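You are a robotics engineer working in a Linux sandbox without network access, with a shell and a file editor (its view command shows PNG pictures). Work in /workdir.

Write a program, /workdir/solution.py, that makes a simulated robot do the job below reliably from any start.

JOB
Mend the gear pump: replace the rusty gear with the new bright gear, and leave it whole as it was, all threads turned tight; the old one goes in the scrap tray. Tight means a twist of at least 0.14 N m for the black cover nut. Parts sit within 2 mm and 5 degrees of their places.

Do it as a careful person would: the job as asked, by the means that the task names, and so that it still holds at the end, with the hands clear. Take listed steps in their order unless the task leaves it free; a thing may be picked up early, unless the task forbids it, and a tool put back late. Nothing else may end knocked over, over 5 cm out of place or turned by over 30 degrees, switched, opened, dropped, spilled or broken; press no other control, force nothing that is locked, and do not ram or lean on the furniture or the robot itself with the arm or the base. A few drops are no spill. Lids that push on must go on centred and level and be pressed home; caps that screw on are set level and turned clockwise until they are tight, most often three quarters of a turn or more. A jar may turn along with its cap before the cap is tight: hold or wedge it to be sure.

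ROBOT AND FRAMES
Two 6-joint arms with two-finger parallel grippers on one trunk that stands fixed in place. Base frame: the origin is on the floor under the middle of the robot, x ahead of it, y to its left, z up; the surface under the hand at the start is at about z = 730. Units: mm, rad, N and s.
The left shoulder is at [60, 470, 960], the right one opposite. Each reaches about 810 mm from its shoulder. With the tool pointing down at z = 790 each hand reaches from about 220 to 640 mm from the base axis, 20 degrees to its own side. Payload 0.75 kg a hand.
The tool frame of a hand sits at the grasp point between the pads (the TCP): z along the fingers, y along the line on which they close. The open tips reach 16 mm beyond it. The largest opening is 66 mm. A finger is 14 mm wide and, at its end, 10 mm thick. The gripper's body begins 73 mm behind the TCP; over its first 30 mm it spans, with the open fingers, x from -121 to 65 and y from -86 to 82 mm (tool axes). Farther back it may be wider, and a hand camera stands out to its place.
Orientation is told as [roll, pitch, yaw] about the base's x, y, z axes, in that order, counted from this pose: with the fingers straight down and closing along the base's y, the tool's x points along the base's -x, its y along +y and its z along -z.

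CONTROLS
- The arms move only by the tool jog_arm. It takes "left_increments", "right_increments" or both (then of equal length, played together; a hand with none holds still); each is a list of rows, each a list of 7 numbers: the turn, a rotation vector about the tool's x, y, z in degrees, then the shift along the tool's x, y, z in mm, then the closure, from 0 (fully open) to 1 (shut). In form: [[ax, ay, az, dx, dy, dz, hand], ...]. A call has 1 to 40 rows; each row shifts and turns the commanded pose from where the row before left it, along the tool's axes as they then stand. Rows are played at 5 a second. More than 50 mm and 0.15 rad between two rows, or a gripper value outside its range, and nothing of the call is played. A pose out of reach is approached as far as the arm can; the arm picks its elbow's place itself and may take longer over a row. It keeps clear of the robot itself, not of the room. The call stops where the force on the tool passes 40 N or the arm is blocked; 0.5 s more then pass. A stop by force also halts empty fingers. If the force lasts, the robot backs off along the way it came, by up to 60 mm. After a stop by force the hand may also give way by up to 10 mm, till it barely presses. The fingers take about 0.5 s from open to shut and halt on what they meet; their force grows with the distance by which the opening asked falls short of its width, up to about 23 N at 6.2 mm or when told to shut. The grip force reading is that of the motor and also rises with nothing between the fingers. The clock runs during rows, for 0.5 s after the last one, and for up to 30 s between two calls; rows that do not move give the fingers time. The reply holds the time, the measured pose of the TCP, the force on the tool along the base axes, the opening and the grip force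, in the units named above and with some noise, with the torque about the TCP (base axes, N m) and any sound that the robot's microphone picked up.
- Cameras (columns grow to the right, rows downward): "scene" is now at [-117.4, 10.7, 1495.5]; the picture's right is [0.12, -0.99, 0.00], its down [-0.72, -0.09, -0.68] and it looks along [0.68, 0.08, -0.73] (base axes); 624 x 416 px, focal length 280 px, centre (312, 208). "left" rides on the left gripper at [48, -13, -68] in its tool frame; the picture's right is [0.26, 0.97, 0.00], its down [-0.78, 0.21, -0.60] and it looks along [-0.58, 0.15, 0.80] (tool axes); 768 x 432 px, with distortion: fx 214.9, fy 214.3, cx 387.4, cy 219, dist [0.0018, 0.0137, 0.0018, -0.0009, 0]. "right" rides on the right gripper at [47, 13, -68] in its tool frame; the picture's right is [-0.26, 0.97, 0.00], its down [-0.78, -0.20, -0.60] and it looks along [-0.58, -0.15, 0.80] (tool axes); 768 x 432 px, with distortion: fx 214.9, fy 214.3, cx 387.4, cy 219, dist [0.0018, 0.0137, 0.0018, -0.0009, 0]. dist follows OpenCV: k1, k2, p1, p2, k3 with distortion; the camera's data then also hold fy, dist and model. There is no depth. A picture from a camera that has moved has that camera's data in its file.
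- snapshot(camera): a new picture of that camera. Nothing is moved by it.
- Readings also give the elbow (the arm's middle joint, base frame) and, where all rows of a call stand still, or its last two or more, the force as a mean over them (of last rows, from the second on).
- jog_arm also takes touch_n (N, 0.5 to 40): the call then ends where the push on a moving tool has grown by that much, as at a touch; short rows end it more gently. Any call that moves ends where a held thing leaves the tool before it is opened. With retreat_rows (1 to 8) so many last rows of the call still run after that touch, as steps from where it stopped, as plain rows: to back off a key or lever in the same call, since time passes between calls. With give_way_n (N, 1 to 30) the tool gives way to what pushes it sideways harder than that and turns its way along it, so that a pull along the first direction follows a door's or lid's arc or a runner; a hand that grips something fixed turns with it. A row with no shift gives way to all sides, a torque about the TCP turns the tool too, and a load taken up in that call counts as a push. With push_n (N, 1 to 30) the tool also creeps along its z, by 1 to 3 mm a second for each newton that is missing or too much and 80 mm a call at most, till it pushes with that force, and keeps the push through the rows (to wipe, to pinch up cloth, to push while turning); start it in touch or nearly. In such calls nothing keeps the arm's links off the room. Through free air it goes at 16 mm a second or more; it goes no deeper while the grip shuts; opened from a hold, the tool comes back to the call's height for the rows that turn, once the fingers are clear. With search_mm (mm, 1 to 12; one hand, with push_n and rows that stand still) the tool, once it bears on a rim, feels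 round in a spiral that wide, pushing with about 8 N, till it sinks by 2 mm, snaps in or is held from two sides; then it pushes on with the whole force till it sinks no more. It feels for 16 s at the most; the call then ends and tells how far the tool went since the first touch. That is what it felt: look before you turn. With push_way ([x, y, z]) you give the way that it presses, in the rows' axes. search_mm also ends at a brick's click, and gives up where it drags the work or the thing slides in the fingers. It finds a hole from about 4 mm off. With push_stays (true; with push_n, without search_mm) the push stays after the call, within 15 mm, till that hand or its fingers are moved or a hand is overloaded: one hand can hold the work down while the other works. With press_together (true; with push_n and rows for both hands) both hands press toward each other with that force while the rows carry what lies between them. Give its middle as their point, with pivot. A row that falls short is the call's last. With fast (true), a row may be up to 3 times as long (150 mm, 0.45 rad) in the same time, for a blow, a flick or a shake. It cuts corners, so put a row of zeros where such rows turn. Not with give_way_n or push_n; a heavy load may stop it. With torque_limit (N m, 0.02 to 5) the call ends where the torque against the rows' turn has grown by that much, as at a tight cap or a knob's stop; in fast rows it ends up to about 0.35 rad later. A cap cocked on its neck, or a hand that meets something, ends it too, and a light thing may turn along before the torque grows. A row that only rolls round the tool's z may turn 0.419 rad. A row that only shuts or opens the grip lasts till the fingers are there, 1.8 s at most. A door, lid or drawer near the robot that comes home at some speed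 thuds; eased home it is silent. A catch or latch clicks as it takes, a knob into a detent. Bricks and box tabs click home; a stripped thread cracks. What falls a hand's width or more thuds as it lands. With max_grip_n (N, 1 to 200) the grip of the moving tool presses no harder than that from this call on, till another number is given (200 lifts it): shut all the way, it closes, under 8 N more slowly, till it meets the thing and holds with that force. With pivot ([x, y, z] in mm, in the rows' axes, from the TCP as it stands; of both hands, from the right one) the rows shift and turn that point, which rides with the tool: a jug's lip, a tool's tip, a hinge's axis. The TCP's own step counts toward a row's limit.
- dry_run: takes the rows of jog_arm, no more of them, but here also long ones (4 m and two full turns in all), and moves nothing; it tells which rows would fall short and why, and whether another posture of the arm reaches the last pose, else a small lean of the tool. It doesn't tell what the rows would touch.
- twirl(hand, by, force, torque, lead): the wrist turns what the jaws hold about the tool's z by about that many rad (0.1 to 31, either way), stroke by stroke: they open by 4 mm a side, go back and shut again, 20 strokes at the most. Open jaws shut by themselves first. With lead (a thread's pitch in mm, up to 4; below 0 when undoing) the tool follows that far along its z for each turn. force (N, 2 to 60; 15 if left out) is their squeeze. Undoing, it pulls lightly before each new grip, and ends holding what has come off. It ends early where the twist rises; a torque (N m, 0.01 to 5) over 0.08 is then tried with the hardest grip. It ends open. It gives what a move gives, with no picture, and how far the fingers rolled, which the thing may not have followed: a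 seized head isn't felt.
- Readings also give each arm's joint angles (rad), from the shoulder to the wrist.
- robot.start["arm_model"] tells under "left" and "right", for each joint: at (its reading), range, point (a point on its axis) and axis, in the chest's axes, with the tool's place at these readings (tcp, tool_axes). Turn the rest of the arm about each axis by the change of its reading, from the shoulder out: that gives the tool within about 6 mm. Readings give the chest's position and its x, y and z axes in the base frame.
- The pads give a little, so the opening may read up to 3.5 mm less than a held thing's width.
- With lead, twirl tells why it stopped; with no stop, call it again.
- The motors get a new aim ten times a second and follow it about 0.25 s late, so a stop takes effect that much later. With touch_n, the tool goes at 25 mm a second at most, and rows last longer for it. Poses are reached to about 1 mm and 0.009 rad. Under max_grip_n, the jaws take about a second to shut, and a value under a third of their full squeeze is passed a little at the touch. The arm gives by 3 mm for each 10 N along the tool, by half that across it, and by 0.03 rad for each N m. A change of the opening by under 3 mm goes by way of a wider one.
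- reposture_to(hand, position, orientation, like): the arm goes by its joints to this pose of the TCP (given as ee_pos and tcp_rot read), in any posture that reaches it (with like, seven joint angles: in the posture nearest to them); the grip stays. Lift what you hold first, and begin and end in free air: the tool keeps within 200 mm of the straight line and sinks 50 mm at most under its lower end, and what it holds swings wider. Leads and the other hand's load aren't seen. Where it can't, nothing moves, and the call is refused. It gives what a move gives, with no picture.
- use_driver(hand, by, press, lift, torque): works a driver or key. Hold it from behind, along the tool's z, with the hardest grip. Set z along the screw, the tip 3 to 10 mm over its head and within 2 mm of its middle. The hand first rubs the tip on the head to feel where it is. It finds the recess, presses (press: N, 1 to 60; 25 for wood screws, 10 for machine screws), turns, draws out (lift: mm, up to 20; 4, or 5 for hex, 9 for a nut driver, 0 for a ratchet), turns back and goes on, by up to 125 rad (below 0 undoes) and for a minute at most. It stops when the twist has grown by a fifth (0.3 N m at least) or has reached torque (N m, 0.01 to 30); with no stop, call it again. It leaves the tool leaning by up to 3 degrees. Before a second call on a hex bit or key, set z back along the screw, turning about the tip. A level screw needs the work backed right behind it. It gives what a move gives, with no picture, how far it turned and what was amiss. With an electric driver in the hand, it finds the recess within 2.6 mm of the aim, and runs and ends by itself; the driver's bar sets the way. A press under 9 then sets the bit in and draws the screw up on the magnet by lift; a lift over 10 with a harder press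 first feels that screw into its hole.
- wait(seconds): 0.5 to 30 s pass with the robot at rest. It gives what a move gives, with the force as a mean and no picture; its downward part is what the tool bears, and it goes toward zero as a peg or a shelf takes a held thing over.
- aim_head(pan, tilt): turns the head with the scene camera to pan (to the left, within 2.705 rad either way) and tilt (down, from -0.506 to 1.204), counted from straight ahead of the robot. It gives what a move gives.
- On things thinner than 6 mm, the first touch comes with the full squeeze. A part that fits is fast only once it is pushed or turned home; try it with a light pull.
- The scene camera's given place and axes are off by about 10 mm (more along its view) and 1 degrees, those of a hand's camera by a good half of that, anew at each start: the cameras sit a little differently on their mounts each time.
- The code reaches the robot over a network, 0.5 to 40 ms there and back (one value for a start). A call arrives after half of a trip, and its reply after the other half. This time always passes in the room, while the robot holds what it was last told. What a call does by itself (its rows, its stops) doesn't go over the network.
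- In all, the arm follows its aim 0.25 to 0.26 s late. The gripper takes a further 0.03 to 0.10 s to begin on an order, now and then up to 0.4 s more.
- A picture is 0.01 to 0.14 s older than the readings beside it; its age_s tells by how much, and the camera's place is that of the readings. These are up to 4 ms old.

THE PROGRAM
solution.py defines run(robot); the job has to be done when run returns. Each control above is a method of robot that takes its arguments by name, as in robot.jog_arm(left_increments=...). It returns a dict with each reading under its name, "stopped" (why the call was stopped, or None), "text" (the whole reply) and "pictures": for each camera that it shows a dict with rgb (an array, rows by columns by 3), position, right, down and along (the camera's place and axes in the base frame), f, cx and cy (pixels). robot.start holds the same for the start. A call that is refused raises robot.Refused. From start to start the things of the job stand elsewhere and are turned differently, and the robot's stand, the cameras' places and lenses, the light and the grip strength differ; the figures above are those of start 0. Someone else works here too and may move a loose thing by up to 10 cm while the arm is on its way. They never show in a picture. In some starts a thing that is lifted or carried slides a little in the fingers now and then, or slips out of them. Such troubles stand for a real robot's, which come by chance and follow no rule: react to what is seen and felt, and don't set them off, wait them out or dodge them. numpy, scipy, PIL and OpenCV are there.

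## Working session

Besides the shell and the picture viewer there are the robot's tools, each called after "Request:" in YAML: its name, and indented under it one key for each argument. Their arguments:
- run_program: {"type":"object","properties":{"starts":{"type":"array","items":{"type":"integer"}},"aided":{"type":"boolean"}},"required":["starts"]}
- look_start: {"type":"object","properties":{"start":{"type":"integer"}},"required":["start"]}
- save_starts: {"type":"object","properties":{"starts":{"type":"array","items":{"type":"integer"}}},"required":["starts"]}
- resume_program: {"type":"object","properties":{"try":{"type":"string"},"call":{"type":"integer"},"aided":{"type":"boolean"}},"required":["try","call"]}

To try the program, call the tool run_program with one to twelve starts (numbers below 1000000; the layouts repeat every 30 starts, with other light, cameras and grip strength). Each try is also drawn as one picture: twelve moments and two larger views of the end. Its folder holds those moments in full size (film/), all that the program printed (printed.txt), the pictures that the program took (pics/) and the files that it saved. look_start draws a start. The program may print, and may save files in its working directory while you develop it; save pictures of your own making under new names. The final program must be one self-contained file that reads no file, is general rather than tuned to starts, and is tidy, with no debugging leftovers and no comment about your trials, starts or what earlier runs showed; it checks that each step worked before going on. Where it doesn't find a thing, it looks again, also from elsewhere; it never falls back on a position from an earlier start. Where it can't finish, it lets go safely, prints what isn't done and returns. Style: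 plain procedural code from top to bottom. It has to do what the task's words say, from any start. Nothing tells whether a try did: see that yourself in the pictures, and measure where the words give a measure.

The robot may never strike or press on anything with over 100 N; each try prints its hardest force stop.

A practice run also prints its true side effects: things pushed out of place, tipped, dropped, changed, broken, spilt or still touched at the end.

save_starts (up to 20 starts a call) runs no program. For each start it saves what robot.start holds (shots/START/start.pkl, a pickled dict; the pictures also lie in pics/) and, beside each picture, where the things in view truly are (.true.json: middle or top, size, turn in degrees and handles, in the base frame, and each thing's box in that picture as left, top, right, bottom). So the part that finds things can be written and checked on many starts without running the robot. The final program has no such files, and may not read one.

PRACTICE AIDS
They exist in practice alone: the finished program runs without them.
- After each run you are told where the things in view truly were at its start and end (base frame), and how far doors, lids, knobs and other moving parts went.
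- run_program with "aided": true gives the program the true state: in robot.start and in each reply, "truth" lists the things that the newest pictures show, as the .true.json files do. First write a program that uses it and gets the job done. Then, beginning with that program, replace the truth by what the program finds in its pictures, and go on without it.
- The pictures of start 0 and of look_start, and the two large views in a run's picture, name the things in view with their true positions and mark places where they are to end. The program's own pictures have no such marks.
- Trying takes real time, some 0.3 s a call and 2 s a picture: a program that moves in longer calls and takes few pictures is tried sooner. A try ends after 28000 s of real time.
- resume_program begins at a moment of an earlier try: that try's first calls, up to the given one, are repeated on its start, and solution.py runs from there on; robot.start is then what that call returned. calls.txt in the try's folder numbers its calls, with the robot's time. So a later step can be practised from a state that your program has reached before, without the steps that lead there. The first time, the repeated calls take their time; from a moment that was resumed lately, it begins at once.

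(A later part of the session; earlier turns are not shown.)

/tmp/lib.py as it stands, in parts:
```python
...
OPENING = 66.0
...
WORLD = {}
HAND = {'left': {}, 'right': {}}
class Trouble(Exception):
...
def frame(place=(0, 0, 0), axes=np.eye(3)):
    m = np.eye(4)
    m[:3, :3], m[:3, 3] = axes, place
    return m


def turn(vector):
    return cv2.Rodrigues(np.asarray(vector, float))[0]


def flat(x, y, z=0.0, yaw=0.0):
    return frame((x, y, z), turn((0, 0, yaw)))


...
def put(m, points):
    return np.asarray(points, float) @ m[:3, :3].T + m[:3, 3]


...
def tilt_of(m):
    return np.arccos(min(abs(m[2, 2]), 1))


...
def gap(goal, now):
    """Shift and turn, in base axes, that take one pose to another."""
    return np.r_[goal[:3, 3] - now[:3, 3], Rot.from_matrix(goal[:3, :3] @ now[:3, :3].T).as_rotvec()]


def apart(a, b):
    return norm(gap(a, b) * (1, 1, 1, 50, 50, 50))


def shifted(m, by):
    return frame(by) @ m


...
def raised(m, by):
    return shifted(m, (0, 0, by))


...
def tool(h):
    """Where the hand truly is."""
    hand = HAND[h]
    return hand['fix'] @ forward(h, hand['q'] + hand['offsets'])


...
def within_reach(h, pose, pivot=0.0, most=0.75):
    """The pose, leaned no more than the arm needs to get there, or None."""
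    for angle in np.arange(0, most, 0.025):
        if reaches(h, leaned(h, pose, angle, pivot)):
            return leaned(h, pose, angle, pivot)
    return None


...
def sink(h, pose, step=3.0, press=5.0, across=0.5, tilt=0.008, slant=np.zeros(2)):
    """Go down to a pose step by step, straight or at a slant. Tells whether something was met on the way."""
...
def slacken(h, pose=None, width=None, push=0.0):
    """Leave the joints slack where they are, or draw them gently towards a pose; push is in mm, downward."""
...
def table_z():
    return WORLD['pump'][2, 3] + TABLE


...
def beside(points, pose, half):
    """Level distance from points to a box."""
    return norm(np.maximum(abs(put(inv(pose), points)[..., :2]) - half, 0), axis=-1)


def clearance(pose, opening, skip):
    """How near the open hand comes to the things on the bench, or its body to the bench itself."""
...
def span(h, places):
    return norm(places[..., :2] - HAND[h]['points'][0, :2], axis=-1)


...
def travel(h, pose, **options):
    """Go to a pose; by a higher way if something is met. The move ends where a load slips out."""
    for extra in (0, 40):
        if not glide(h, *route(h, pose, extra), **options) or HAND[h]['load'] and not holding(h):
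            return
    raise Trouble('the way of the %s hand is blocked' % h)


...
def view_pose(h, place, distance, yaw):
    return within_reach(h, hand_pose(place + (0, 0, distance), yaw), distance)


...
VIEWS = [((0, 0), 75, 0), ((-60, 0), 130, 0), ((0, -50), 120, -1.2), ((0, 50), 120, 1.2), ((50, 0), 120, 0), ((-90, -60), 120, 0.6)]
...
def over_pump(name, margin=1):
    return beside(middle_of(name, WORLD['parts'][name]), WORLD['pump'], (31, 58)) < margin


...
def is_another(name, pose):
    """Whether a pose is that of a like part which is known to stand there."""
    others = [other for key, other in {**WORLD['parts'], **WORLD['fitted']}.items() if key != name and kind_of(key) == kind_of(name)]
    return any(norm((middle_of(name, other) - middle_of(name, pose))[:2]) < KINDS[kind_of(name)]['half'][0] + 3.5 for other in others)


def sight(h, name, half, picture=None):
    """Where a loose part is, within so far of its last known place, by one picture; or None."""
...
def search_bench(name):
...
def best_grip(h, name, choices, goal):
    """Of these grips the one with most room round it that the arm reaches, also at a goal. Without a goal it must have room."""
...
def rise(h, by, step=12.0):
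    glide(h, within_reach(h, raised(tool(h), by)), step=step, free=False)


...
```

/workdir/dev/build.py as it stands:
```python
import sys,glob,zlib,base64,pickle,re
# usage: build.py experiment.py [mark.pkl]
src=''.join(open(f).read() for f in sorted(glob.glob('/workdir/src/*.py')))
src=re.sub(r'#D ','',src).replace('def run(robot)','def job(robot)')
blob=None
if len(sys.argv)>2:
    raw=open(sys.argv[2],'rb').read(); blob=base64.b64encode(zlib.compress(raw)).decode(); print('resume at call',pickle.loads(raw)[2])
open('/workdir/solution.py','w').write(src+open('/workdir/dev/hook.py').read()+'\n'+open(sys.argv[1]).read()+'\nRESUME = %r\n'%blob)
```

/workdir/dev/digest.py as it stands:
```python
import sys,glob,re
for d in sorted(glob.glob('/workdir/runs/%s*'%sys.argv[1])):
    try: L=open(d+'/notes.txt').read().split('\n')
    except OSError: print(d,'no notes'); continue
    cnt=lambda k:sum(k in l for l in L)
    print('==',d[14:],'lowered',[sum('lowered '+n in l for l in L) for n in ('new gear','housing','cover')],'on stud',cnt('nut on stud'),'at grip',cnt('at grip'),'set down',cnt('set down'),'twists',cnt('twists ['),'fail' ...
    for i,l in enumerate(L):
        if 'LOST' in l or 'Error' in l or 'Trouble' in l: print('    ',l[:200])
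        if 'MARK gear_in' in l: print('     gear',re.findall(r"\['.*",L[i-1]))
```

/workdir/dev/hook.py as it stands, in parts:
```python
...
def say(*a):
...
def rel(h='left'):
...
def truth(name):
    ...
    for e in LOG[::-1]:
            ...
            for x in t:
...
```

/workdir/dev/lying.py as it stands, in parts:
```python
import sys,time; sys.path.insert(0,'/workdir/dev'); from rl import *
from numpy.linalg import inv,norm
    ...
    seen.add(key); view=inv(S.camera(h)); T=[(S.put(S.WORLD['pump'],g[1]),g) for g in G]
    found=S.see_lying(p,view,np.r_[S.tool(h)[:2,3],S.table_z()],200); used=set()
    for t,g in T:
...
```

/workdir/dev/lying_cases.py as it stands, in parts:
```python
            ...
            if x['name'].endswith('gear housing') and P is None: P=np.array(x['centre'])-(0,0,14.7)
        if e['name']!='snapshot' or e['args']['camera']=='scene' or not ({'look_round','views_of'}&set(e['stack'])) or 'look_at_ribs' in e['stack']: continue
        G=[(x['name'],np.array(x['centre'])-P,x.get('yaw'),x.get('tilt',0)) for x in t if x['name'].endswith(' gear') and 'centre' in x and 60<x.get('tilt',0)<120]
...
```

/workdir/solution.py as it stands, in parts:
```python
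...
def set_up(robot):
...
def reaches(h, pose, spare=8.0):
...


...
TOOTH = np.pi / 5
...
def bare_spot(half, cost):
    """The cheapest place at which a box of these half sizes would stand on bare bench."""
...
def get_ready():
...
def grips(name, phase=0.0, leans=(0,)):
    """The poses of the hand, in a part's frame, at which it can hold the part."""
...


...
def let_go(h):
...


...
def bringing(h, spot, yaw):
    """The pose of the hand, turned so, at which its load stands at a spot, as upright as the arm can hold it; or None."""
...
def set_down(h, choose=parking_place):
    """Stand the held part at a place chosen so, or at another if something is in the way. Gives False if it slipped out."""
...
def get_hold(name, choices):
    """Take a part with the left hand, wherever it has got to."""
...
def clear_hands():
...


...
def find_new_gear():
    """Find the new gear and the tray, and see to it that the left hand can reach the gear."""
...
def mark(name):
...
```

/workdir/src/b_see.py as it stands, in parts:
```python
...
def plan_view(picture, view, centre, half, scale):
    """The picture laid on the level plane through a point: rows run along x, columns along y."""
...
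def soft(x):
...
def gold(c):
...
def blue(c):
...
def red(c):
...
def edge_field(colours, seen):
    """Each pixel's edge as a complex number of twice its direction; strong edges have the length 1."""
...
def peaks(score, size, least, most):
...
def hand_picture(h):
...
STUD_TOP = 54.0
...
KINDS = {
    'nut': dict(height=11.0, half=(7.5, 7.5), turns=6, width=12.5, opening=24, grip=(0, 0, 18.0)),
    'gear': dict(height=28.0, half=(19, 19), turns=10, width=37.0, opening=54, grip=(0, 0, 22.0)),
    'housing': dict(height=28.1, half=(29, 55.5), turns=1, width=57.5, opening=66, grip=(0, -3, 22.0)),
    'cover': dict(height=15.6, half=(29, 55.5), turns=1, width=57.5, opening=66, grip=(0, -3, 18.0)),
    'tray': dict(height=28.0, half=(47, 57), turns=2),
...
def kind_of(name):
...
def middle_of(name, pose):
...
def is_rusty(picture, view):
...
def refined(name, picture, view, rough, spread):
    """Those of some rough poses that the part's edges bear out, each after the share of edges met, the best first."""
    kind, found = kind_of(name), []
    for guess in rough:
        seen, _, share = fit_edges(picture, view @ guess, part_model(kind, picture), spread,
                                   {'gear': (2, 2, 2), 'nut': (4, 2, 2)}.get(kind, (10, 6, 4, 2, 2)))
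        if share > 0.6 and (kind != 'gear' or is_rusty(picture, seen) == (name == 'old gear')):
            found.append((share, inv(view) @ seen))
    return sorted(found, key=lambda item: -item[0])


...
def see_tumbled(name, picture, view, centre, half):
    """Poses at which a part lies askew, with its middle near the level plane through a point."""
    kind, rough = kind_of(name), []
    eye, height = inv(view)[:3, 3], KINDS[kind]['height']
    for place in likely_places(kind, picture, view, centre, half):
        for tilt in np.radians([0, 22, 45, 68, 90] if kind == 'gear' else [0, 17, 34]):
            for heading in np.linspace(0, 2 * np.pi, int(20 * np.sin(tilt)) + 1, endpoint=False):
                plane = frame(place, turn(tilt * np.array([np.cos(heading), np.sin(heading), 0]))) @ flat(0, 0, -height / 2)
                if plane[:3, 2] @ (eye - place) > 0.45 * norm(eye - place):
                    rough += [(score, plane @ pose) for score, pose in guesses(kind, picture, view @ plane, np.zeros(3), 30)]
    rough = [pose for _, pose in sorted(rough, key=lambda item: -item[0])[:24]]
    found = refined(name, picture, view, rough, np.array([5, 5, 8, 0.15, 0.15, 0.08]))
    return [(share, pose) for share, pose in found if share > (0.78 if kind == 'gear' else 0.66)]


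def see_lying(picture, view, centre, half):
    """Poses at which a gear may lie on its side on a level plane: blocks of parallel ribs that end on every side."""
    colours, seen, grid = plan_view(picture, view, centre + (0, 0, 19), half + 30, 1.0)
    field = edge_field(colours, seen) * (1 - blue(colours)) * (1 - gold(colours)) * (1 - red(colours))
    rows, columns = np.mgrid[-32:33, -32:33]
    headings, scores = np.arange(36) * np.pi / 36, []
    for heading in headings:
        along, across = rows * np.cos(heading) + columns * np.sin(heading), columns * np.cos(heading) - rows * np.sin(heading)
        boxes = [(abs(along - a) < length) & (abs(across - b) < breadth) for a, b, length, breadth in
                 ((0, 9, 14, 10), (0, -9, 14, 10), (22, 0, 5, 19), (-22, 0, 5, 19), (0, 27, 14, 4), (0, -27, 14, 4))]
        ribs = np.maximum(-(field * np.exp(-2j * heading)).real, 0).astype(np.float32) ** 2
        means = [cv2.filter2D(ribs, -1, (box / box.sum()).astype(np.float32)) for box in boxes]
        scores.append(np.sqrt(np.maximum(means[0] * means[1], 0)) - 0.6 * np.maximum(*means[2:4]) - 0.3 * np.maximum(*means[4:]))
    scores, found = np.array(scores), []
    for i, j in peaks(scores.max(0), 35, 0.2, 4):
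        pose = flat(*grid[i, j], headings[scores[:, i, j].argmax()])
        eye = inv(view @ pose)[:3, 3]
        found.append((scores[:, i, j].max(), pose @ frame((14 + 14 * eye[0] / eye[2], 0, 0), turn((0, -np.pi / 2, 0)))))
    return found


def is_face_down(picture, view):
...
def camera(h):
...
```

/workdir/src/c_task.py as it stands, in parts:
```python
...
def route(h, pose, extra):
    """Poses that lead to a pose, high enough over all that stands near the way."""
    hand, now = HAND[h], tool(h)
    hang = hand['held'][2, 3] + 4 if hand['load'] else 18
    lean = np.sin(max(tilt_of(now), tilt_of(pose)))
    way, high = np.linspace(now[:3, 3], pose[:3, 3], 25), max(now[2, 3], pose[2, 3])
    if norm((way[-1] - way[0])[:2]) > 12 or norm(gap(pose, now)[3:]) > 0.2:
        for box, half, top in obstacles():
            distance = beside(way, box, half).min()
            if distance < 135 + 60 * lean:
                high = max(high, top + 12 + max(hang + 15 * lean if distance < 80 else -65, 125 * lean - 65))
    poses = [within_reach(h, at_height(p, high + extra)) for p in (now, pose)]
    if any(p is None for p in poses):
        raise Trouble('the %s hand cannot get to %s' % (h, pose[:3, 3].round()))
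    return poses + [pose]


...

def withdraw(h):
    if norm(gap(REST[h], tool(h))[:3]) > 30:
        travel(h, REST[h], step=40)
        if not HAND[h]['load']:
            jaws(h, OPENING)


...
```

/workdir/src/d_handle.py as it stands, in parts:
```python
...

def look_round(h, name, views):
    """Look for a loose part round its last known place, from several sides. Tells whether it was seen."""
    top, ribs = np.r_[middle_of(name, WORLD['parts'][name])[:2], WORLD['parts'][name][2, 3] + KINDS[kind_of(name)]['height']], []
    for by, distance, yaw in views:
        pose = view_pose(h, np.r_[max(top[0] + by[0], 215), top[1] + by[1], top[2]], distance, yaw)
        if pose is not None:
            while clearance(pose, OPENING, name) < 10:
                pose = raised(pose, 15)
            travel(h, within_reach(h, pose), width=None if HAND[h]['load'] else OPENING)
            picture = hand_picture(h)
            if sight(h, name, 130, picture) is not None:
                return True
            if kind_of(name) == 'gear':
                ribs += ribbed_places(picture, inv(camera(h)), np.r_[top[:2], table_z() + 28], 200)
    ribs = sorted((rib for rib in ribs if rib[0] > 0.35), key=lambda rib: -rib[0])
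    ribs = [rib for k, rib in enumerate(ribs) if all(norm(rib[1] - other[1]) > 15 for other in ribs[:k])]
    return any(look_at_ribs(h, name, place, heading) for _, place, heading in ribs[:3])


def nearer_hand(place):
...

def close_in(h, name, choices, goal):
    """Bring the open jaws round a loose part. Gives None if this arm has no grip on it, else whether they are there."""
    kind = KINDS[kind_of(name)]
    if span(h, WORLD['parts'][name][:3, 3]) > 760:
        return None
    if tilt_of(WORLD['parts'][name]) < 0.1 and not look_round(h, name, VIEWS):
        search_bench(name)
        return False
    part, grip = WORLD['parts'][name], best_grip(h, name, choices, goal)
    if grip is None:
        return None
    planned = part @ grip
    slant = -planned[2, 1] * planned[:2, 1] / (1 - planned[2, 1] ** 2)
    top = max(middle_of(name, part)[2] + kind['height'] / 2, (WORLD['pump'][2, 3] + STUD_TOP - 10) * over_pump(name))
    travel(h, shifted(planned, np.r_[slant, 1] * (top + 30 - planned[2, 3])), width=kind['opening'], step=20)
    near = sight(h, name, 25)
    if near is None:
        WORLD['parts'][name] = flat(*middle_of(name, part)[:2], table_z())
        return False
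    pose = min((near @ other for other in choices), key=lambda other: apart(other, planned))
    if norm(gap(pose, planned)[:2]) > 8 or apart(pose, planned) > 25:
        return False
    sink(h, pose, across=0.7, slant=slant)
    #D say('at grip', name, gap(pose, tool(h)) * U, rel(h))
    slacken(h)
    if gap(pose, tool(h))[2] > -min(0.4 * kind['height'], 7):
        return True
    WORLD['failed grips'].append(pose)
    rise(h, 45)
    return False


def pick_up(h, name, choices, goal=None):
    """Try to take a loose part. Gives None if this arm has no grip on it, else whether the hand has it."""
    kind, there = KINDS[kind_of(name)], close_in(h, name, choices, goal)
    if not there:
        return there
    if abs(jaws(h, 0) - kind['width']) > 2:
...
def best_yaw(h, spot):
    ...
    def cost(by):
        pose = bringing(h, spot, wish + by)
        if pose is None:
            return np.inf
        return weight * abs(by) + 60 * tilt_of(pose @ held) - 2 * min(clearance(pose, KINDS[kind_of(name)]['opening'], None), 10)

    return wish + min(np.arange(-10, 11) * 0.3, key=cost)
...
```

```bash
cd /workdir; kill -- -$(cat /tmp/bash_jobs.1000/e8df321a3ae4/pid); cat > /tmp/p.py <<'EOF'
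import sys; sys.path.insert(0,'/workdir/dev'); from ed import *
fun('b_see','see_lying','''
def see_lying(picture, view, centre, half):
    """Poses at which a gear may lie on its side on a level plane: blocks of parallel ribs that end on every side."""
    colours, seen, grid = plan_view(picture, view, centre + (0, 0, 19), half + 30, 1.0)
    field = edge_field(colours, seen) * (1 - blue(colours)) * (1 - gold(colours)) * (1 - red(colours))
    rows, columns = np.mgrid[-32:33:2, -32:33:2]
    headings, scores = np.arange(36) * np.pi / 36, []
    for heading in headings:
        along, across = rows * np.cos(heading) + columns * np.sin(heading), columns * np.cos(heading) - rows * np.sin(heading)
        boxes = [soft(2 * np.minimum(length - abs(along - a), breadth - abs(across - b))) for a, b, length, breadth in
                 ((0, 9, 14, 10), (0, -9, 14, 10), (22, 0, 5, 19), (-22, 0, 5, 19), (0, 27, 14, 4), (0, -27, 14, 4))]
        ribs = cv2.pyrDown(np.maximum(-(field * np.complex64(np.exp(-2j * heading))).real, 0) ** 2)
        means = [cv2.filter2D(ribs, -1, box / box.sum()) for box in boxes]
        scores.append(np.sqrt(np.maximum(means[0] * means[1], 0)) - 0.6 * np.maximum(*means[2:4]) - 0.3 * np.maximum(*means[4:]))
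    scores, found = np.array(scores), []
    for i, j in peaks(scores.max(0), 17, 0.2, 4):
        pose = flat(*grid[2 * i, 2 * j], headings[scores[:, i, j].argmax()])
        eye = inv(view @ pose)[:3, 3]
        found.append((scores[:, i, j].max(), pose @ frame((14 + 14 * eye[0] / eye[2], 0, 0), turn((0, -np.pi / 2, 0)))))
    return found
''')
EOF
python /tmp/p.py; time timeout 550 python dev/lying.py
```

```text
start1 446 rusty 90 0.6 0 0.31 -0.1 -0.3 5 -83.0
start1 452 rusty 90 1.2 1 0.25 0.0 13.3 15 -83.0
start1 489 rusty 90 1.4 miss
start13 498 rusty 90 0.2 0 0.4 -3.3 2.5 100 -174.0
start13 500 rusty 90 0.3 0 0.37 -3.7 2.8 95 -174.0
start13 504 brigh 90 0.6 1 0.35 -0.3 1.3 40 -49.0
start13 504 rusty 90 0.4 3 0.27 -5.2 5.1 100 -174.0
start13 506 rusty 90 0.7 0 0.43 -0.5 -3.9 100 -174.0
start13 537 rusty 90 0.4 0 0.47 -4.3 -0.7 95 -174.0
start13 539 brigh 90 0.8 0 0.49 0.1 -7.8 40 131.0
start13 541 brigh 90 0.5 2 0.28 -3.6 3.6 45 131.0
start13 541 rusty 90 0.3 0 0.36 -4.5 -0.3 95 -174.0
start13 543 rusty 90 0.8 0 0.5 -3.2 -6.8 95 -174.0
start13 573 brigh 90 0.6 0 0.54 -1.4 -1.6 40 131.0
start13 575 brigh 90 0.2 1 0.3 -2.2 1.3 45 131.0
start13 575 rusty 90 0.7 3 0.26 -4.7 0.7 95 -174.0
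start13 577 rusty 90 1.0 0 0.41 -4.3 -4.5 100 -174.0
start21 459 rusty 90 0.6 0 0.37 -6.1 -3.7 105 -165.0
start21 461 rusty 90 0.7 0 0.32 -7.1 -2.3 105 -165.0
start21 467 rusty 90 0.9 0 0.4 -6.0 -1.8 100 -165.0
start21 497 rusty 90 0.7 0 0.31 -8.3 -2.6 105 -165.0
start21 499 rusty 90 0.8 0 0.27 -9.3 -1.7 100 -165.0
start131 123 brigh 90 0.4 0 0.5 1.8 -1.2 65 -24.0
start131 125 brigh 90 0.5 0 0.44 0.7 -1.4 65 -24.0
start131 127 brigh 90 0.2 0 0.52 0.6 -0.7 65 -24.0
start131 129 brigh 90 0.0 0 0.55 0.3 0.7 65 -24.0
start131 131 brigh 90 0.1 0 0.54 0.3 1.0 65 -24.0
start131 133 brigh 90 0.8 0 0.44 4.3 -0.9 70 -24.0
start131 141 brigh 90 0.3 0 0.59 0.3 -0.9 65 -24.0
start131 154 brigh 90 0.6 0 0.42 0.4 -0.5 65 -24.0
start131 170 brigh 90 1.1 0 0.33 1.1 -19.5 60 -24.0
start134 150 brigh 90 0.6 0 0.43 0.5 1.7 15 -77.0
start134 154 brigh 90 0.5 0 0.5 -1.3 -0.6 15 -77.0
start134 162 brigh 90 0.7 0 0.43 -0.6 3.2 15 -77.0
start134 170 brigh 90 1.0 0 0.32 -0.2 -1.4 15 -77.0
start134 180 brigh 90 0.6 0 0.48 -2.4 -0.4 15 -77.0
start134 188 brigh 90 0.4 0 0.52 -0.8 1.3 15 -77.0
start134 192 brigh 90 0.7 0 0.47 -2.2 -0.4 15 -77.0
start134 201 brigh 90 0.3 0 0.53 -0.1 -1.0 15 -77.0
start134 203 brigh 90 0.5 0 0.46 0.5 -1.7 15 -77.0
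start134 205 brigh 90 0.2 0 0.5 0.1 0.7 15 -77.0
start134 207 brigh 90 0.0 0 0.51 -0.5 -0.2 15 -77.0
start134 209 brigh 90 0.1 0 0.5 -0.4 -1.8 15 -77.0
start134 211 brigh 90 0.8 0 0.35 1.8 -0.6 10 -77.0
start134 245 brigh 90 0.3 0 0.52 -0.8 -3.5 15 -77.0
start134 247 brigh 90 0.5 0 0.46 2.4 -1.6 15 -77.0
start134 249 brigh 90 0.1 0 0.5 -0.1 0.3 15 -77.0
start134 251 brigh 90 0.0 0 0.53 -0.8 -1.6 15 -77.0
start134 253 brigh 90 0.1 0 0.51 -0.8 -2.4 15 -77.0
start134 255 brigh 90 0.8 0 0.37 0.5 -0.9 15 -77.0
start134 283 brigh 90 0.7 0 0.46 -3.9 -1.1 15 -77.0
start138 149 brigh 90 0.4 0 0.61 0.8 -2.3 90 178.0
start138 151 brigh 90 0.5 0 0.46 -0.2 -1.0 90 178.0
start138 153 brigh 90 0.2 0 0.53 0.3 -2.0 90 178.0
start138 155 brigh 90 0.1 0 0.52 -0.2 0.0 90 178.0
start138 157 brigh 90 0.1 0 0.51 0.9 1.2 90 178.0
start138 159 brigh 90 0.8 0 0.34 1.3 0.3 90 178.0
start138 168 brigh 90 0.4 0 0.61 -0.4 -1.2 90 178.0
start138 170 brigh 90 0.5 0 0.45 -0.1 -1.0 90 178.0
start138 176 brigh 90 0.1 0 0.54 -0.2 -0.5 90 178.0
start138 178 brigh 90 0.8 0 0.34 2.5 0.7 90 178.0
start138 208 brigh 90 0.4 0 0.61 -0.1 -0.0 90 178.0
start138 251 brigh 90 0.2 0 0.52 -0.2 -1.8 90 178.0
start140 122 brigh 90 0.6 0 0.39 -1.2 1.3 115 24.0
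start140 126 brigh 90 0.5 0 0.52 -2.1 -1.7 115 24.0
start140 140 brigh 90 0.5 0 0.5 -1.4 -0.1 115 24.0
start140 148 brigh 90 1.1 0 0.33 -1.2 -1.6 110 24.0
start140 156 brigh 90 1.0 0 0.41 -1.0 -12.1 115 24.0
197 pictures 478 s; false 324 [(0.43, 'start7', 524, [154.0, 265.0]), (0.4, 'start10', 536, [-158.0, -48.0]), (0.39, 'start7', 489, [15.0, 25.0]), (0.38, 'start137', 187, [-120.0, 423.0]), (0.38, 'start134', 182, [278.0, 234.0]), (0.38, 'start13', 504, [15.0, 21.0]), (0.37, 'start5', 486, [-107.0, -80.0]), (0.37, 'start5', 480, [-241.0, -187.0]), (0.37, 'start21', 465, [15.0, 24.0]), (0.37, 'start13', 575, [19.0, 13.0]), (0.37, 'start1', 487, [18.0, 21.0]), (0.36, 'start5', 484, [17.0, 24.0])]
real	7m59.905s
user	7m52.455s
sys	0m8.272s
```

View /tmp/a.png

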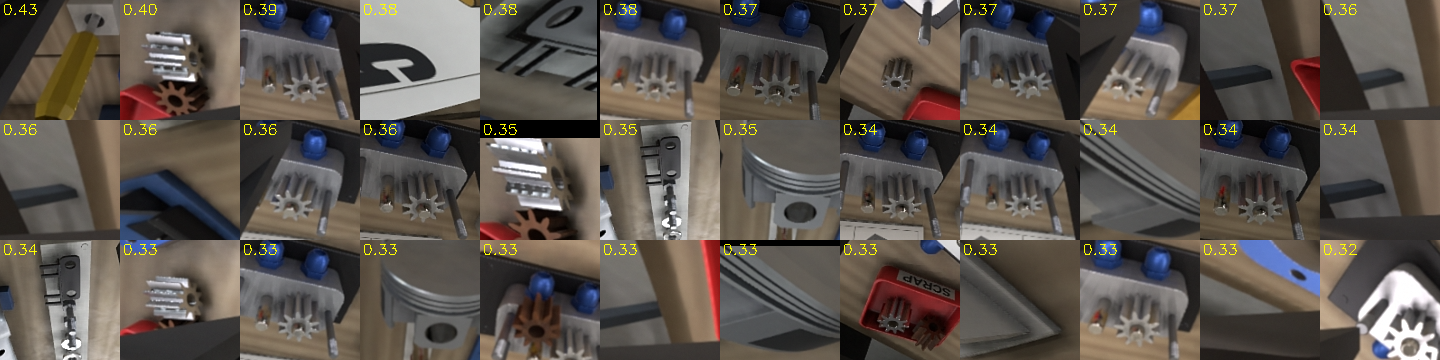

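```bash
cd /workdir; cat > /tmp/p.py <<'EOF'
import sys; sys.path.insert(0,'/workdir/dev'); from ed import *
sub('b_see',"[0, 22, 45, 68, 90] if kind == 'gear'","[0, 22, 45] if kind == 'gear'")
sub('b_see',"""        if share > 0.6 and (kind != 'gear' or is_rusty(picture, seen) == (name == 'old gear')):
            found.append((share, inv(view) @ seen))
""","""        pose = inv(view) @ seen
        if share > 0.6 and (kind != 'gear' or tilt_of(pose) > 0.2 or is_rusty(picture, seen) == (name == 'old gear')):
            found.append((share, pose))
""")
sub('c_task',"""    hand, now = HAND[h], tool(h)
    hang =""","""    if pose is None:
        raise Trouble('a place is out of reach of the %s hand' % h)
    hand, now = HAND[h], tool(h)
    hang =""")
sub('c_task',"""def withdraw(h):""","""def arrives(h, pose, **options):
    \"\"\"Go to a pose that there may be no way to.\"\"\"
    try:
        travel(h, pose, **options)
    except Trouble:
        #D say('no way', traceback.format_exc()[-120:])
        return False
    return True


def withdraw(h):""")
fun('d_handle','look_at_ribs','''
def agreed(name, lying):
    """Of the lying gears that several pictures seem to show, the one that they agree on, or None."""
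    lying = [(score, pose) for score, pose in lying
             if not is_another(name, pose) and beside(middle_of(name, pose), WORLD['pump'], (31, 58)) > 5]
    rated = []
    for score, pose in lying:
        votes = [vote for vote, other in lying
                 if norm(middle_of(name, other) - middle_of(name, pose)) < 9 and abs(other[:3, 2] @ pose[:3, 2]) > 0.97]
        if len(votes) > 1 and score > 0.33:
            rated.append((3 * score + sum(votes), pose))
    #D say('lying', name, [(round(float(c), 2), put(inv(WORLD['pump']), middle_of(name, p))) for c, p in sorted(rated, key=lambda item: -item[0])][:8], truth(name))
    return max(rated, key=lambda item: item[0])[1] if rated else None
''')
fun('d_handle','look_round','''
def look_round(h, name, views):
    """Look for a loose part round its last known place, from several sides. Tells whether it was seen."""
    last, lying = WORLD['parts'][name], []
    top = middle_of(name, last) + (0, 0, KINDS[kind_of(name)]['height'] / 2)
    for by, distance, yaw in views:
        pose = view_pose(h, np.r_[max(top[0] + by[0], 215), top[1] + by[1], top[2]], distance, yaw)
        while pose is not None and clearance(pose, OPENING, name) < 10:
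            pose = within_reach(h, raised(pose, 15))
        if arrives(h, pose, width=None if HAND[h]['load'] else OPENING):
            picture = hand_picture(h)
            if sight(h, name, 130, picture) is not None:
                return True
            if kind_of(name) == 'gear':
                lying += see_lying(picture, inv(camera(h)), np.r_[top[:2], table_z()], 170)
    pose = agreed(name, lying)
    WORLD['parts'][name] = last if pose is None else pose
    return pose is not None
''')
fun('d_handle','close_in','''
def close_in(h, name, choices, goal):
    """Bring the open jaws round a loose part. Gives None if this arm has no grip on it, else whether they are there."""
    kind, last = KINDS[kind_of(name)], middle_of(name, WORLD['parts'][name])
    if span(h, last) > 760:
        return None
    if not look_round(h, name, VIEWS):
        search_bench(name)
        return False
    part, grip = WORLD['parts'][name], best_grip(h, name, choices, goal)
    lying = tilt_of(part) > 1.4
    if grip is None:
        return None
    if lying and norm(middle_of(name, part) - last) > 30:
        return False
    planned = part @ grip
    slant = -planned[2, 1] * planned[:2, 1] / (1 - planned[2, 1] ** 2)
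    top = max(middle_of(name, part)[2] + kind['height'] / 2, (WORLD['pump'][2, 3] + STUD_TOP - 10) * over_pump(name))
    if not arrives(h, shifted(planned, np.r_[slant, 1] * (top + 30 - planned[2, 3])), width=kind['opening'], step=20):
        WORLD['failed grips'].append(planned)
        return False
    near = part if lying else sight(h, name, 25)
    if near is None:
        WORLD['parts'][name] = flat(*middle_of(name, part)[:2], table_z())
        return False
    pose = min((near @ other for other in choices), key=lambda other: apart(other, planned))
    if norm(gap(pose, planned)[:2]) > 8 or apart(pose, planned) > 25:
        return False
    sink(h, pose, across=0.7, slant=slant)
    #D say('at grip', name, gap(pose, tool(h)) * U, rel(h))
    slacken(h)
    if gap(pose, tool(h))[2] > -min(0.4 * kind['height'], 7):
        return True
    WORLD['failed grips'].append(pose)
    rise(h, 45)
    return False
''')
EOF
python /tmp/p.py; for r in 023 024 025 026; do python dev/digest.py $r; done 2>&1 | cut -c1-230
```

```text
== 023_start1 lowered [0, 0, 0] on stud 0 at grip 13 set down 6 twists 0 fail 0 regrip 1 blind 0 noload 0
     440: LOST old gear [-33.02 -19.81  95.05  -0.55   0.31 -72.62] ['[-33, -22, 89] y-53 t0']
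     477: LOST new gear [-28.53   6.85  94.98  -0.23  -0.11 -76.83] ['[0, 15, 15] y-91 t0', '[-29, 8, 89] y-94 t0']
         raise Trouble('the %s could not be picked up' % name)
     <run_path>.Trouble: the housing could not be picked up
== 023_start10 lowered [0, 0, 0] on stud 0 at grip 7 set down 6 twists 0 fail 0 regrip 0 blind 0 noload 0
     452: LOST old gear [-44.64 -42.81  95.66  -0.67  -0.82 -62.77] ['[-44, -43, 87] y-45 t1']
     491: LOST new gear [-22.5   -4.78  92.48  -0.35   0.7  -79.38] ['[0, 15, 15] y-90 t0', '[-23, -7, 84] y-97 t1']
     530: LOST housing [-39.59  55.42  90.93  -0.03   0.38 -59.31] ['[-40, 54, 84] y-59 t0']
     564: LOST cover [-36.08  92.52  91.36   0.24   0.65 -43.77] ['[-39, 94, 80] y-43 t0']
== 023_start13 lowered [0, 0, 0] on stud 0 at grip 7 set down 6 twists 0 fail 0 regrip 0 blind 0 noload 0
     457: LOST old gear [-27.1  -19.17  91.19   0.24  -0.26 -76.13] ['[-27, -20, 86] y-58 t0']
     494: LOST new gear [-36.27   5.65  93.32   0.39   0.9  -74.1 ] ['[0, 15, 15] y-90 t0', '[-37, 3, 86] y-128 t1']
     531: LOST housing [-12.01  12.41  91.29  -0.57   1.06 -82.48] ['[-13, 15, 79] y-83 t1']
     565: LOST cover [-32.47  80.27  84.37  -0.62   0.81 -49.76] ['[-36, 82, 75] y-50 t1']
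== 023_start21 lowered [0, 0, 0] on stud 0 at grip 13 set down 6 twists 0 fail 0 regrip 1 blind 0 noload 0
     455: LOST old gear [-23.01 -57.78  94.49  -0.34  -0.06 -61.88] ['[-23, -59, 87] y-42 t0']
     493: LOST new gear [-26.97 -19.99  93.51  -0.68   0.73 -74.95] ['[0, 15, 15] y-90 t0', '[-28, -21, 86] y-129 t1']
         raise Trouble('the %s could not be picked up' % name)
     <run_path>.Trouble: the housing could not be picked up
== 023_start5 lowered [0, 0, 0] on stud 0 at grip 13 set down 6 twists 0 fail 0 regrip 2 blind 0 noload 0
     474: LOST old gear [-22.11 -28.85  95.72  -0.11  -0.25 -73.63] ['[-22, -30, 88] y-56 t0']
     511: LOST new gear [-54.23 -30.54  94.83  -0.14   0.03 -63.06] ['[0, 15, 15] y-89 t0', '[-52, -34, 89] y-81 t0']
         raise Trouble('the %s could not be picked up' % name)
     <run_path>.Trouble: the housing could not be picked up
== 023_start7 lowered [0, 0, 0] on stud 0 at grip 13 set down 6 twists 0 fail 0 regrip 2 blind 0 noload 0
     479: LOST old gear [-28.56 -43.55  93.22  -0.37  -0.63 -66.99] ['[-29, -43, 86] y-49 t0']
     516: LOST new gear [-20.69  -2.88  90.25   0.42   0.83 -79.64] ['[0, 16, 15] y-90 t0', '[-21, -3, 82] y-98 t1']
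         raise Trouble('the %s could not be picked up' % name)
     <run_path>.Trouble: the housing could not be picked up
== 024_start12 lowered [1, 1, 1] on stud 3 at grip 10 set down 7 twists 6 fail 0 regrip 2 blind 0 noload 0
     gear ["['[0, 16, 15] y-91 t0', '[0, -16, 15] y-108 t0']"]
== 024_start16 lowered [1, 1, 1] on stud 3 at grip 10 set down 7 twists 6 fail 0 regrip 7 blind 0 noload 0
     gear ["['[0, 15, 15] y-90 t0', '[0, -17, 15] y-144 t0']"]
== 024_start2 lowered [1, 1, 1] on stud 3 at grip 11 set down 7 twists 6 fail 0 regrip 6 blind 0 noload 0
     471: LOST old gear [-149.81  -44.03   43.33    1.46    0.08  -29.28] ['[-163, -62, -33] y46 t0']
     gear ["['[0, 16, 15] y-90 t0', '[0, -16, 15] y179 t0']"]
== 024_start25 lowered [1, 1, 1] on stud 4 at grip 12 set down 8 twists 6 fail 0 regrip 7 blind 0 noload 1
     gear ["['[0, 16, 15] y-91 t0', '[0, -16, 15] y144 t0']"]
== 024_start3 lowered [1, 3, 2] on stud 3 at grip 10 set down 7 twists 6 fail 0 regrip 0 blind 0 noload 0
     gear ["['[0, 16, 15] y-90 t0', '[0, -16, 15] y144 t0']"]
== 024_start9 lowered [2, 1, 1] on stud 3 at grip 10 set down 7 twists 6 fail 0 regrip 5 blind 0 noload 0
     gear ["['[0, 16, 15] y-90 t0', '[0, -16, 15] y144 t0']"]
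== 025_start100 lowered [1, 1, 1] on stud 3 at grip 10 set down 7 twists 6 fail 0 regrip 3 blind 0 noload 0
     gear ["['[0, 16, 15] y-90 t0', '[0, -16, 15] y144 t0']"]
== 025_start103 lowered [1, 1, 1] on stud 3 at grip 10 set down 7 twists 6 fail 0 regrip 3 blind 0 noload 0
     gear ["['[0, 16, 15] y-90 t0', '[0, -16, 15] y-110 t0']"]
/workdir/runs/025_start109 no notes
== 025_start111 lowered [1, 1, 1] on stud 3 at grip 11 set down 8 twists 27 fail 24 regrip 3 blind 0 noload 0
     gear ["['[0, 16, 15] y-90 t0', '[0, -16, 15] y108 t0']"]
== 026_start104 lowered [1, 4, 1] on stud 3 at grip 10 set down 8 twists 6 fail 0 regrip 2 blind 0 noload 0
     gear ["['[0, 16, 15] y-90 t0', '[0, -16, 15] y-72 t0']"]
== 026_start105 lowered [1, 1, 1] on stud 3 at grip 10 set down 7 twists 6 fail 0 regrip 2 blind 1 noload 0
     gear ["['[0, 15, 15] y-90 t0', '[0, -17, 15] y108 t0']"]
== 026_start107 lowered [1, 1, 1] on stud 3 at grip 10 set down 7 twists 6 fail 0 regrip 0 blind 0 noload 0
     gear ["['[0, 16, 15] y-90 t0', '[0, -16, 15] y-72 t0']"]
== 026_start109 lowered [1, 1, 1] on stud 3 at grip 11 set down 8 twists 6 fail 0 regrip 2 blind 0 noload 0
     gear ["['[0, 16, 15] y-90 t0', '[0, -16, 15] y-144 t0']"]
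== 026_start110 lowered [2, 2, 1] on stud 3 at grip 11 set down 9 twists 6 fail 0 regrip 2 blind 0 noload 0
     gear ["['[0, 16, 15] y-91 t0', '[0, -16, 15] y-180 t0']"]
== 026_start111 lowered [1, 1, 1] on stud 3 at grip 12 set down 8 twists 6 fail 0 regrip 3 blind 0 noload 0
     gear ["['[0, 16, 15] y-90 t0', '[0, -16, 15] y108 t0']"]
     626: LOST cover [-100.16  214.23   88.53    0.75    0.73  -12.09] ['[-116, 252, -40] y-1 t0']
```

```bash
cd /workdir; cat > dev/e18.py <<'EOF'
def main(robot):
    rng = np.random.default_rng(int(abs(robot.start['left_ee_pos'][0]) * 10))
    set_up(robot); get_ready(); find_new_gear(); pump = WORLD['pump']; name = 'new gear'; choices = grips('gear', TOOTH / 2)
    mark('ready')
    for k in range(3):
        get_hold(name, grips('gear', TOOTH / 2, (0.7,)))
        hand = HAND['left']; mid = middle_of(name, hand['held'])
        r = turn((0, 1, 0)); cands = [frame(mid) @ frame(axes=turn((0, s * np.pi / 2, 0))) @ frame(-mid) @ hand['held'] for s in (-1, 1)]
        hand['held'] = min(cands, key=lambda c: c[2, 2]); hand['held'] = shifted(hand['held'], hand['held'][:3, 2] * -5)
        wish = put(pump, (rng.uniform(-160, -70), rng.uniform(-200, 220), 0)); wy = rng.uniform(-3.1, 3.1)
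        spot = bare_spot((33, 33), lambda places: norm((places - wish)[:, :2], axis=1))
        poses = [(abs(by), bringing('left', spot + (0, 0, 8), wy + by), wy + by) for by in np.arange(-10, 11) * 0.3]
        poses = [p for p in poses if p[1] is not None and clearance(p[1], 54, None) > 4 and reaches('left', raised(p[1], 70)) and tilt_of(p[1] @ hand['held']) < 0.4]
        if not poses:
            say('RESULT no pose'); return
        _, pose, yaw = min(poses, key=lambda p: p[0])
        travel('left', raised(pose, 20)); sink('left', pose); 
        part = let_go('left'); WORLD['parts'][name] = flat(*part[:2, 3], table_z())
        hand_picture('left'); say('RESULT laid', truth(name)); mark('drop%d' % k)
        n0 = COUNT[0]
        try:
            get_hold(name, choices)
        except Trouble as t:
            say('RESULT failed', t, truth(name)); return
        say('RESULT got', k, COUNT[0] - n0, 'calls; tilt', 57.3 * tilt_of(tool('left') @ HAND['left']['held']), truth(name))
        set_down('left')
    clear_hands()
EOF
python dev/build.py dev/e18.py; python -c "import ast;ast.parse(open('solution.py').read())"
```

```text
(no output)
```

Request:
run_program:
  starts: [200,201,203,204]
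  aided: true

```text
start 200: the program ran to its end; ended at 464 s after 175 calls; force stops 0; side effects: pump idler gear is still touched; picture: runs/028_start200/film.png
truly, at the start (base frame, mm): bright gear middle [439.0, -98.0, 764.0], turned -117.0 degrees; blue gear housing middle [425.0, 71.0, 792.0], turned -90.0 degrees; gold pump cover middle [425.0, 71.0, 814.0], turned -90.0 degrees; black cover nut middle [425.0, 116.0, 827.0], turned -90.0 degrees; black cover nut middle [407.0, 27.0, 827.0], turned -90.0 degrees; black cover nut middle [442.0, 27.0, 827.0], turned -90.0 degrees; scrap tray top [310.0, -70.0, 734.0], turned -128.0 degrees; scrap tray middle [310.0, -70.0, 744.0], turned -128.0 degrees; gear carton middle [439.0, -98.0, 740.0], turned -117.0 degrees; forged piston middle [315.0, -341.0, 791.0], turned -90.0 degrees; yellow nut driver middle [495.0, 230.0, 804.0], turned -90.0 degrees; gear pump leaflet middle [666.0, 37.0, 863.0], turned -94.0 degrees; red pin button middle [315.0, -447.0, 747.0], turned 90.0 degrees
truly, at the end (base frame, mm): bright gear middle [295.0, 49.0, 763.0], turned 1.0 degrees; blue gear housing middle [425.0, 71.0, 792.0], turned -90.0 degrees; gold pump cover middle [425.0, 71.0, 814.0], turned -90.0 degrees; black cover nut middle [425.0, 116.0, 827.0], turned -90.0 degrees; black cover nut middle [407.0, 27.0, 827.0], turned -90.0 degrees; black cover nut middle [442.0, 27.0, 827.0], turned -90.0 degrees; scrap tray top [310.0, -70.0, 734.0], turned -128.0 degrees; scrap tray middle [310.0, -70.0, 744.0], turned -128.0 degrees; forged piston middle [315.0, -341.0, 791.0], turned -90.0 degrees; gear carton middle [439.0, -98.0, 740.0], turned -117.0 degrees; red pin button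 middle [315.0, -447.0, 747.0], turned 90.0 degrees; steel wrist pin middle [315.0, -495.0, 769.0], turned 90.0 degrees; yellow nut driver middle [495.0, 230.0, 804.0], turned -90.0 degrees; gear pump leaflet middle [666.0, 37.0, 863.0], turned -94.0 degrees; black guide plate middle [293.0, 478.0, 764.0], turned -90.0 degrees
calls 175 cpu 251

start 201: the program ran to its end; ended at 773 s after 318 calls; force stops 0; side effects: pump idler gear is still touched; picture: runs/028_start201/film.png
truly, at the start (base frame, mm): bright gear middle [465.0, -139.0, 764.0], turned -75.0 degrees; blue gear housing middle [425.0, 70.0, 792.0], turned -90.0 degrees; gold pump cover middle [425.0, 70.0, 814.0], turned -90.0 degrees; black cover nut middle [425.0, 116.0, 827.0], turned -90.0 degrees; black cover nut middle [407.0, 27.0, 827.0], turned -90.0 degrees; black cover nut middle [442.0, 27.0, 827.0], turned -90.0 degrees; scrap tray top [333.0, -137.0, 734.0], turned -54.0 degrees; scrap tray middle [333.0, -137.0, 744.0], turned -54.0 degrees; yellow nut driver middle [495.0, 230.0, 804.0], turned -90.0 degrees; gear carton middle [465.0, -139.0, 740.0], turned -75.0 degrees; forged piston middle [315.0, -341.0, 791.0], turned -90.0 degrees; black guide plate middle [293.0, 478.0, 764.0], turned -90.0 degrees; red pin button middle [315.0, -447.0, 747.0], turned 90.0 degrees; rocker stud middle [285.0, 538.0, 761.0], turned 90.0 degrees; gear pump leaflet middle [718.0, 8.0, 863.0], turned -87.0 degrees; steel wrist pin middle [315.0, -495.0, 769.0], turned 90.0 degrees
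truly, at the end (base frame, mm): bright gear middle [320.0, 182.0, 765.0], turned -162.0 degrees; blue gear housing middle [425.0, 70.0, 792.0], turned -90.0 degrees; gold pump cover middle [425.0, 70.0, 814.0], turned -90.0 degrees; black cover nut middle [425.0, 116.0, 827.0], turned -90.0 degrees; black cover nut middle [407.0, 27.0, 827.0], turned -90.0 degrees; black cover nut middle [442.0, 27.0, 827.0], turned -90.0 degrees; scrap tray top [333.0, -137.0, 734.0], turned -54.0 degrees; forged piston middle [315.0, -341.0, 791.0], turned -90.0 degrees; yellow nut driver middle [495.0, 230.0, 804.0], turned -90.0 degrees; red pin button middle [315.0, -447.0, 747.0], turned 90.0 degrees; steel wrist pin middle [315.0, -495.0, 769.0], turned 90.0 degrees; black guide plate middle [293.0, 478.0, 764.0], turned -90.0 degrees; scrap tray middle [333.0, -137.0, 744.0], turned -54.0 degrees; rocker stud middle [285.0, 538.0, 761.0], turned 90.0 degrees; gear carton middle [464.0, -139.0, 740.0], turned -75.0 degrees; rocker stud middle [285.0, 574.0, 761.0], turned 90.0 degrees
calls 318 cpu 396

start 203: the program ran to its end; ended at 559 s after 221 calls; force stops 3, the hardest at 50 N; side effects: pump idler gear is still touched; pump cover is still touched; picture: runs/028_start203/film.png
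truly, at the start (base frame, mm): bright gear middle [426.0, -109.0, 764.0], turned -97.0 degrees; blue gear housing middle [425.0, 70.0, 792.0], turned -90.0 degrees; gold pump cover middle [425.0, 70.0, 814.0], turned -90.0 degrees; black cover nut middle [425.0, 116.0, 827.0], turned -90.0 degrees; black cover nut middle [407.0, 27.0, 827.0], turned -90.0 degrees; black cover nut middle [442.0, 27.0, 827.0], turned -90.0 degrees; scrap tray top [317.0, -141.0, 734.0], turned -66.0 degrees; yellow nut driver middle [495.0, 230.0, 804.0], turned -90.0 degrees; scrap tray middle [317.0, -141.0, 744.0], turned -66.0 degrees; gear carton middle [426.0, -109.0, 740.0], turned -97.0 degrees; forged piston middle [315.0, -341.0, 791.0], turned -90.0 degrees; black guide plate middle [293.0, 478.0, 764.0], turned -90.0 degrees; gear pump leaflet middle [710.0, 86.0, 863.0], turned -87.0 degrees; red pin button middle [315.0, -447.0, 747.0], turned 90.0 degrees; rocker stud middle [285.0, 538.0, 761.0], turned 90.0 degrees
truly, at the end (base frame, mm): bright gear middle [285.0, 77.0, 808.0], turned 171.0 degrees; blue gear housing middle [425.0, 70.0, 792.0], turned -90.0 degrees; gold pump cover middle [425.0, 70.0, 814.0], turned -90.0 degrees; black cover nut middle [425.0, 116.0, 827.0], turned -90.0 degrees; black cover nut middle [407.0, 27.0, 827.0], turned -90.0 degrees; black cover nut middle [442.0, 27.0, 827.0], turned -90.0 degrees; scrap tray top [317.0, -141.0, 734.0], turned -66.0 degrees; forged piston middle [315.0, -341.0, 791.0], turned -90.0 degrees; scrap tray middle [317.0, -141.0, 744.0], turned -66.0 degrees; gear carton middle [426.0, -109.0, 740.0], turned -97.0 degrees; red pin button middle [315.0, -447.0, 747.0], turned 90.0 degrees; steel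 wrist pin middle [315.0, -495.0, 769.0], turned 90.0 degrees; yellow nut driver middle [495.0, 230.0, 804.0], turned -90.0 degrees; black guide plate middle [293.0, 478.0, 764.0], turned -90.0 degrees; gear pump leaflet middle [710.0, 86.0, 863.0], turned -87.0 degrees
calls 221 cpu 277

start 204: the program ran to its end; ended at 1138 s after 279 calls; force stops 0; side effects: pump idler gear is still touched; picture: runs/028_start204/film.png
truly, at the start (base frame, mm): bright gear middle [431.0, -121.0, 764.0], turned -114.0 degrees; blue gear housing middle [425.0, 70.0, 792.0], turned -90.0 degrees; gold pump cover middle [425.0, 70.0, 814.0], turned -90.0 degrees; black cover nut middle [425.0, 116.0, 827.0], turned -90.0 degrees; black cover nut middle [407.0, 27.0, 827.0], turned -90.0 degrees; scrap tray top [310.0, -115.0, 734.0], turned -76.0 degrees; yellow nut driver middle [495.0, 230.0, 804.0], turned -90.0 degrees; scrap tray middle [310.0, -115.0, 744.0], turned -76.0 degrees; forged piston middle [315.0, -341.0, 791.0], turned -90.0 degrees; gear carton middle [431.0, -121.0, 740.0], turned -114.0 degrees; gear pump leaflet middle [644.0, 28.0, 863.0], turned -95.0 degrees; black guide plate middle [293.0, 478.0, 764.0], turned -90.0 degrees
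truly, at the end (base frame, mm): bright gear middle [299.0, 168.0, 764.0], turned 139.0 degrees; blue gear housing middle [425.0, 70.0, 792.0], turned -90.0 degrees; gold pump cover middle [425.0, 70.0, 814.0], turned -90.0 degrees; black cover nut middle [425.0, 116.0, 827.0], turned -90.0 degrees; black cover nut middle [407.0, 27.0, 827.0], turned -90.0 degrees; black cover nut middle [442.0, 27.0, 827.0], turned -90.0 degrees; scrap tray top [310.0, -115.0, 734.0], turned -76.0 degrees; forged piston middle [315.0, -341.0, 791.0], turned -90.0 degrees; yellow nut driver middle [495.0, 230.0, 804.0], turned -90.0 degrees; red pin button middle [315.0, -447.0, 747.0], turned 90.0 degrees; steel wrist pin middle [315.0, -495.0, 769.0], turned 90.0 degrees; scrap tray middle [310.0, -115.0, 744.0], turned -76.0 degrees; black guide plate middle [293.0, 478.0, 764.0], turned -90.0 degrees; gear carton middle [431.0, -121.0, 740.0], turned -114.0 degrees; gear pump leaflet middle [644.0, 28.0, 863.0], turned -95.0 degrees; rocker stud middle [285.0, 538.0, 761.0], turned 90.0 degrees
calls 279 cpu 754
```

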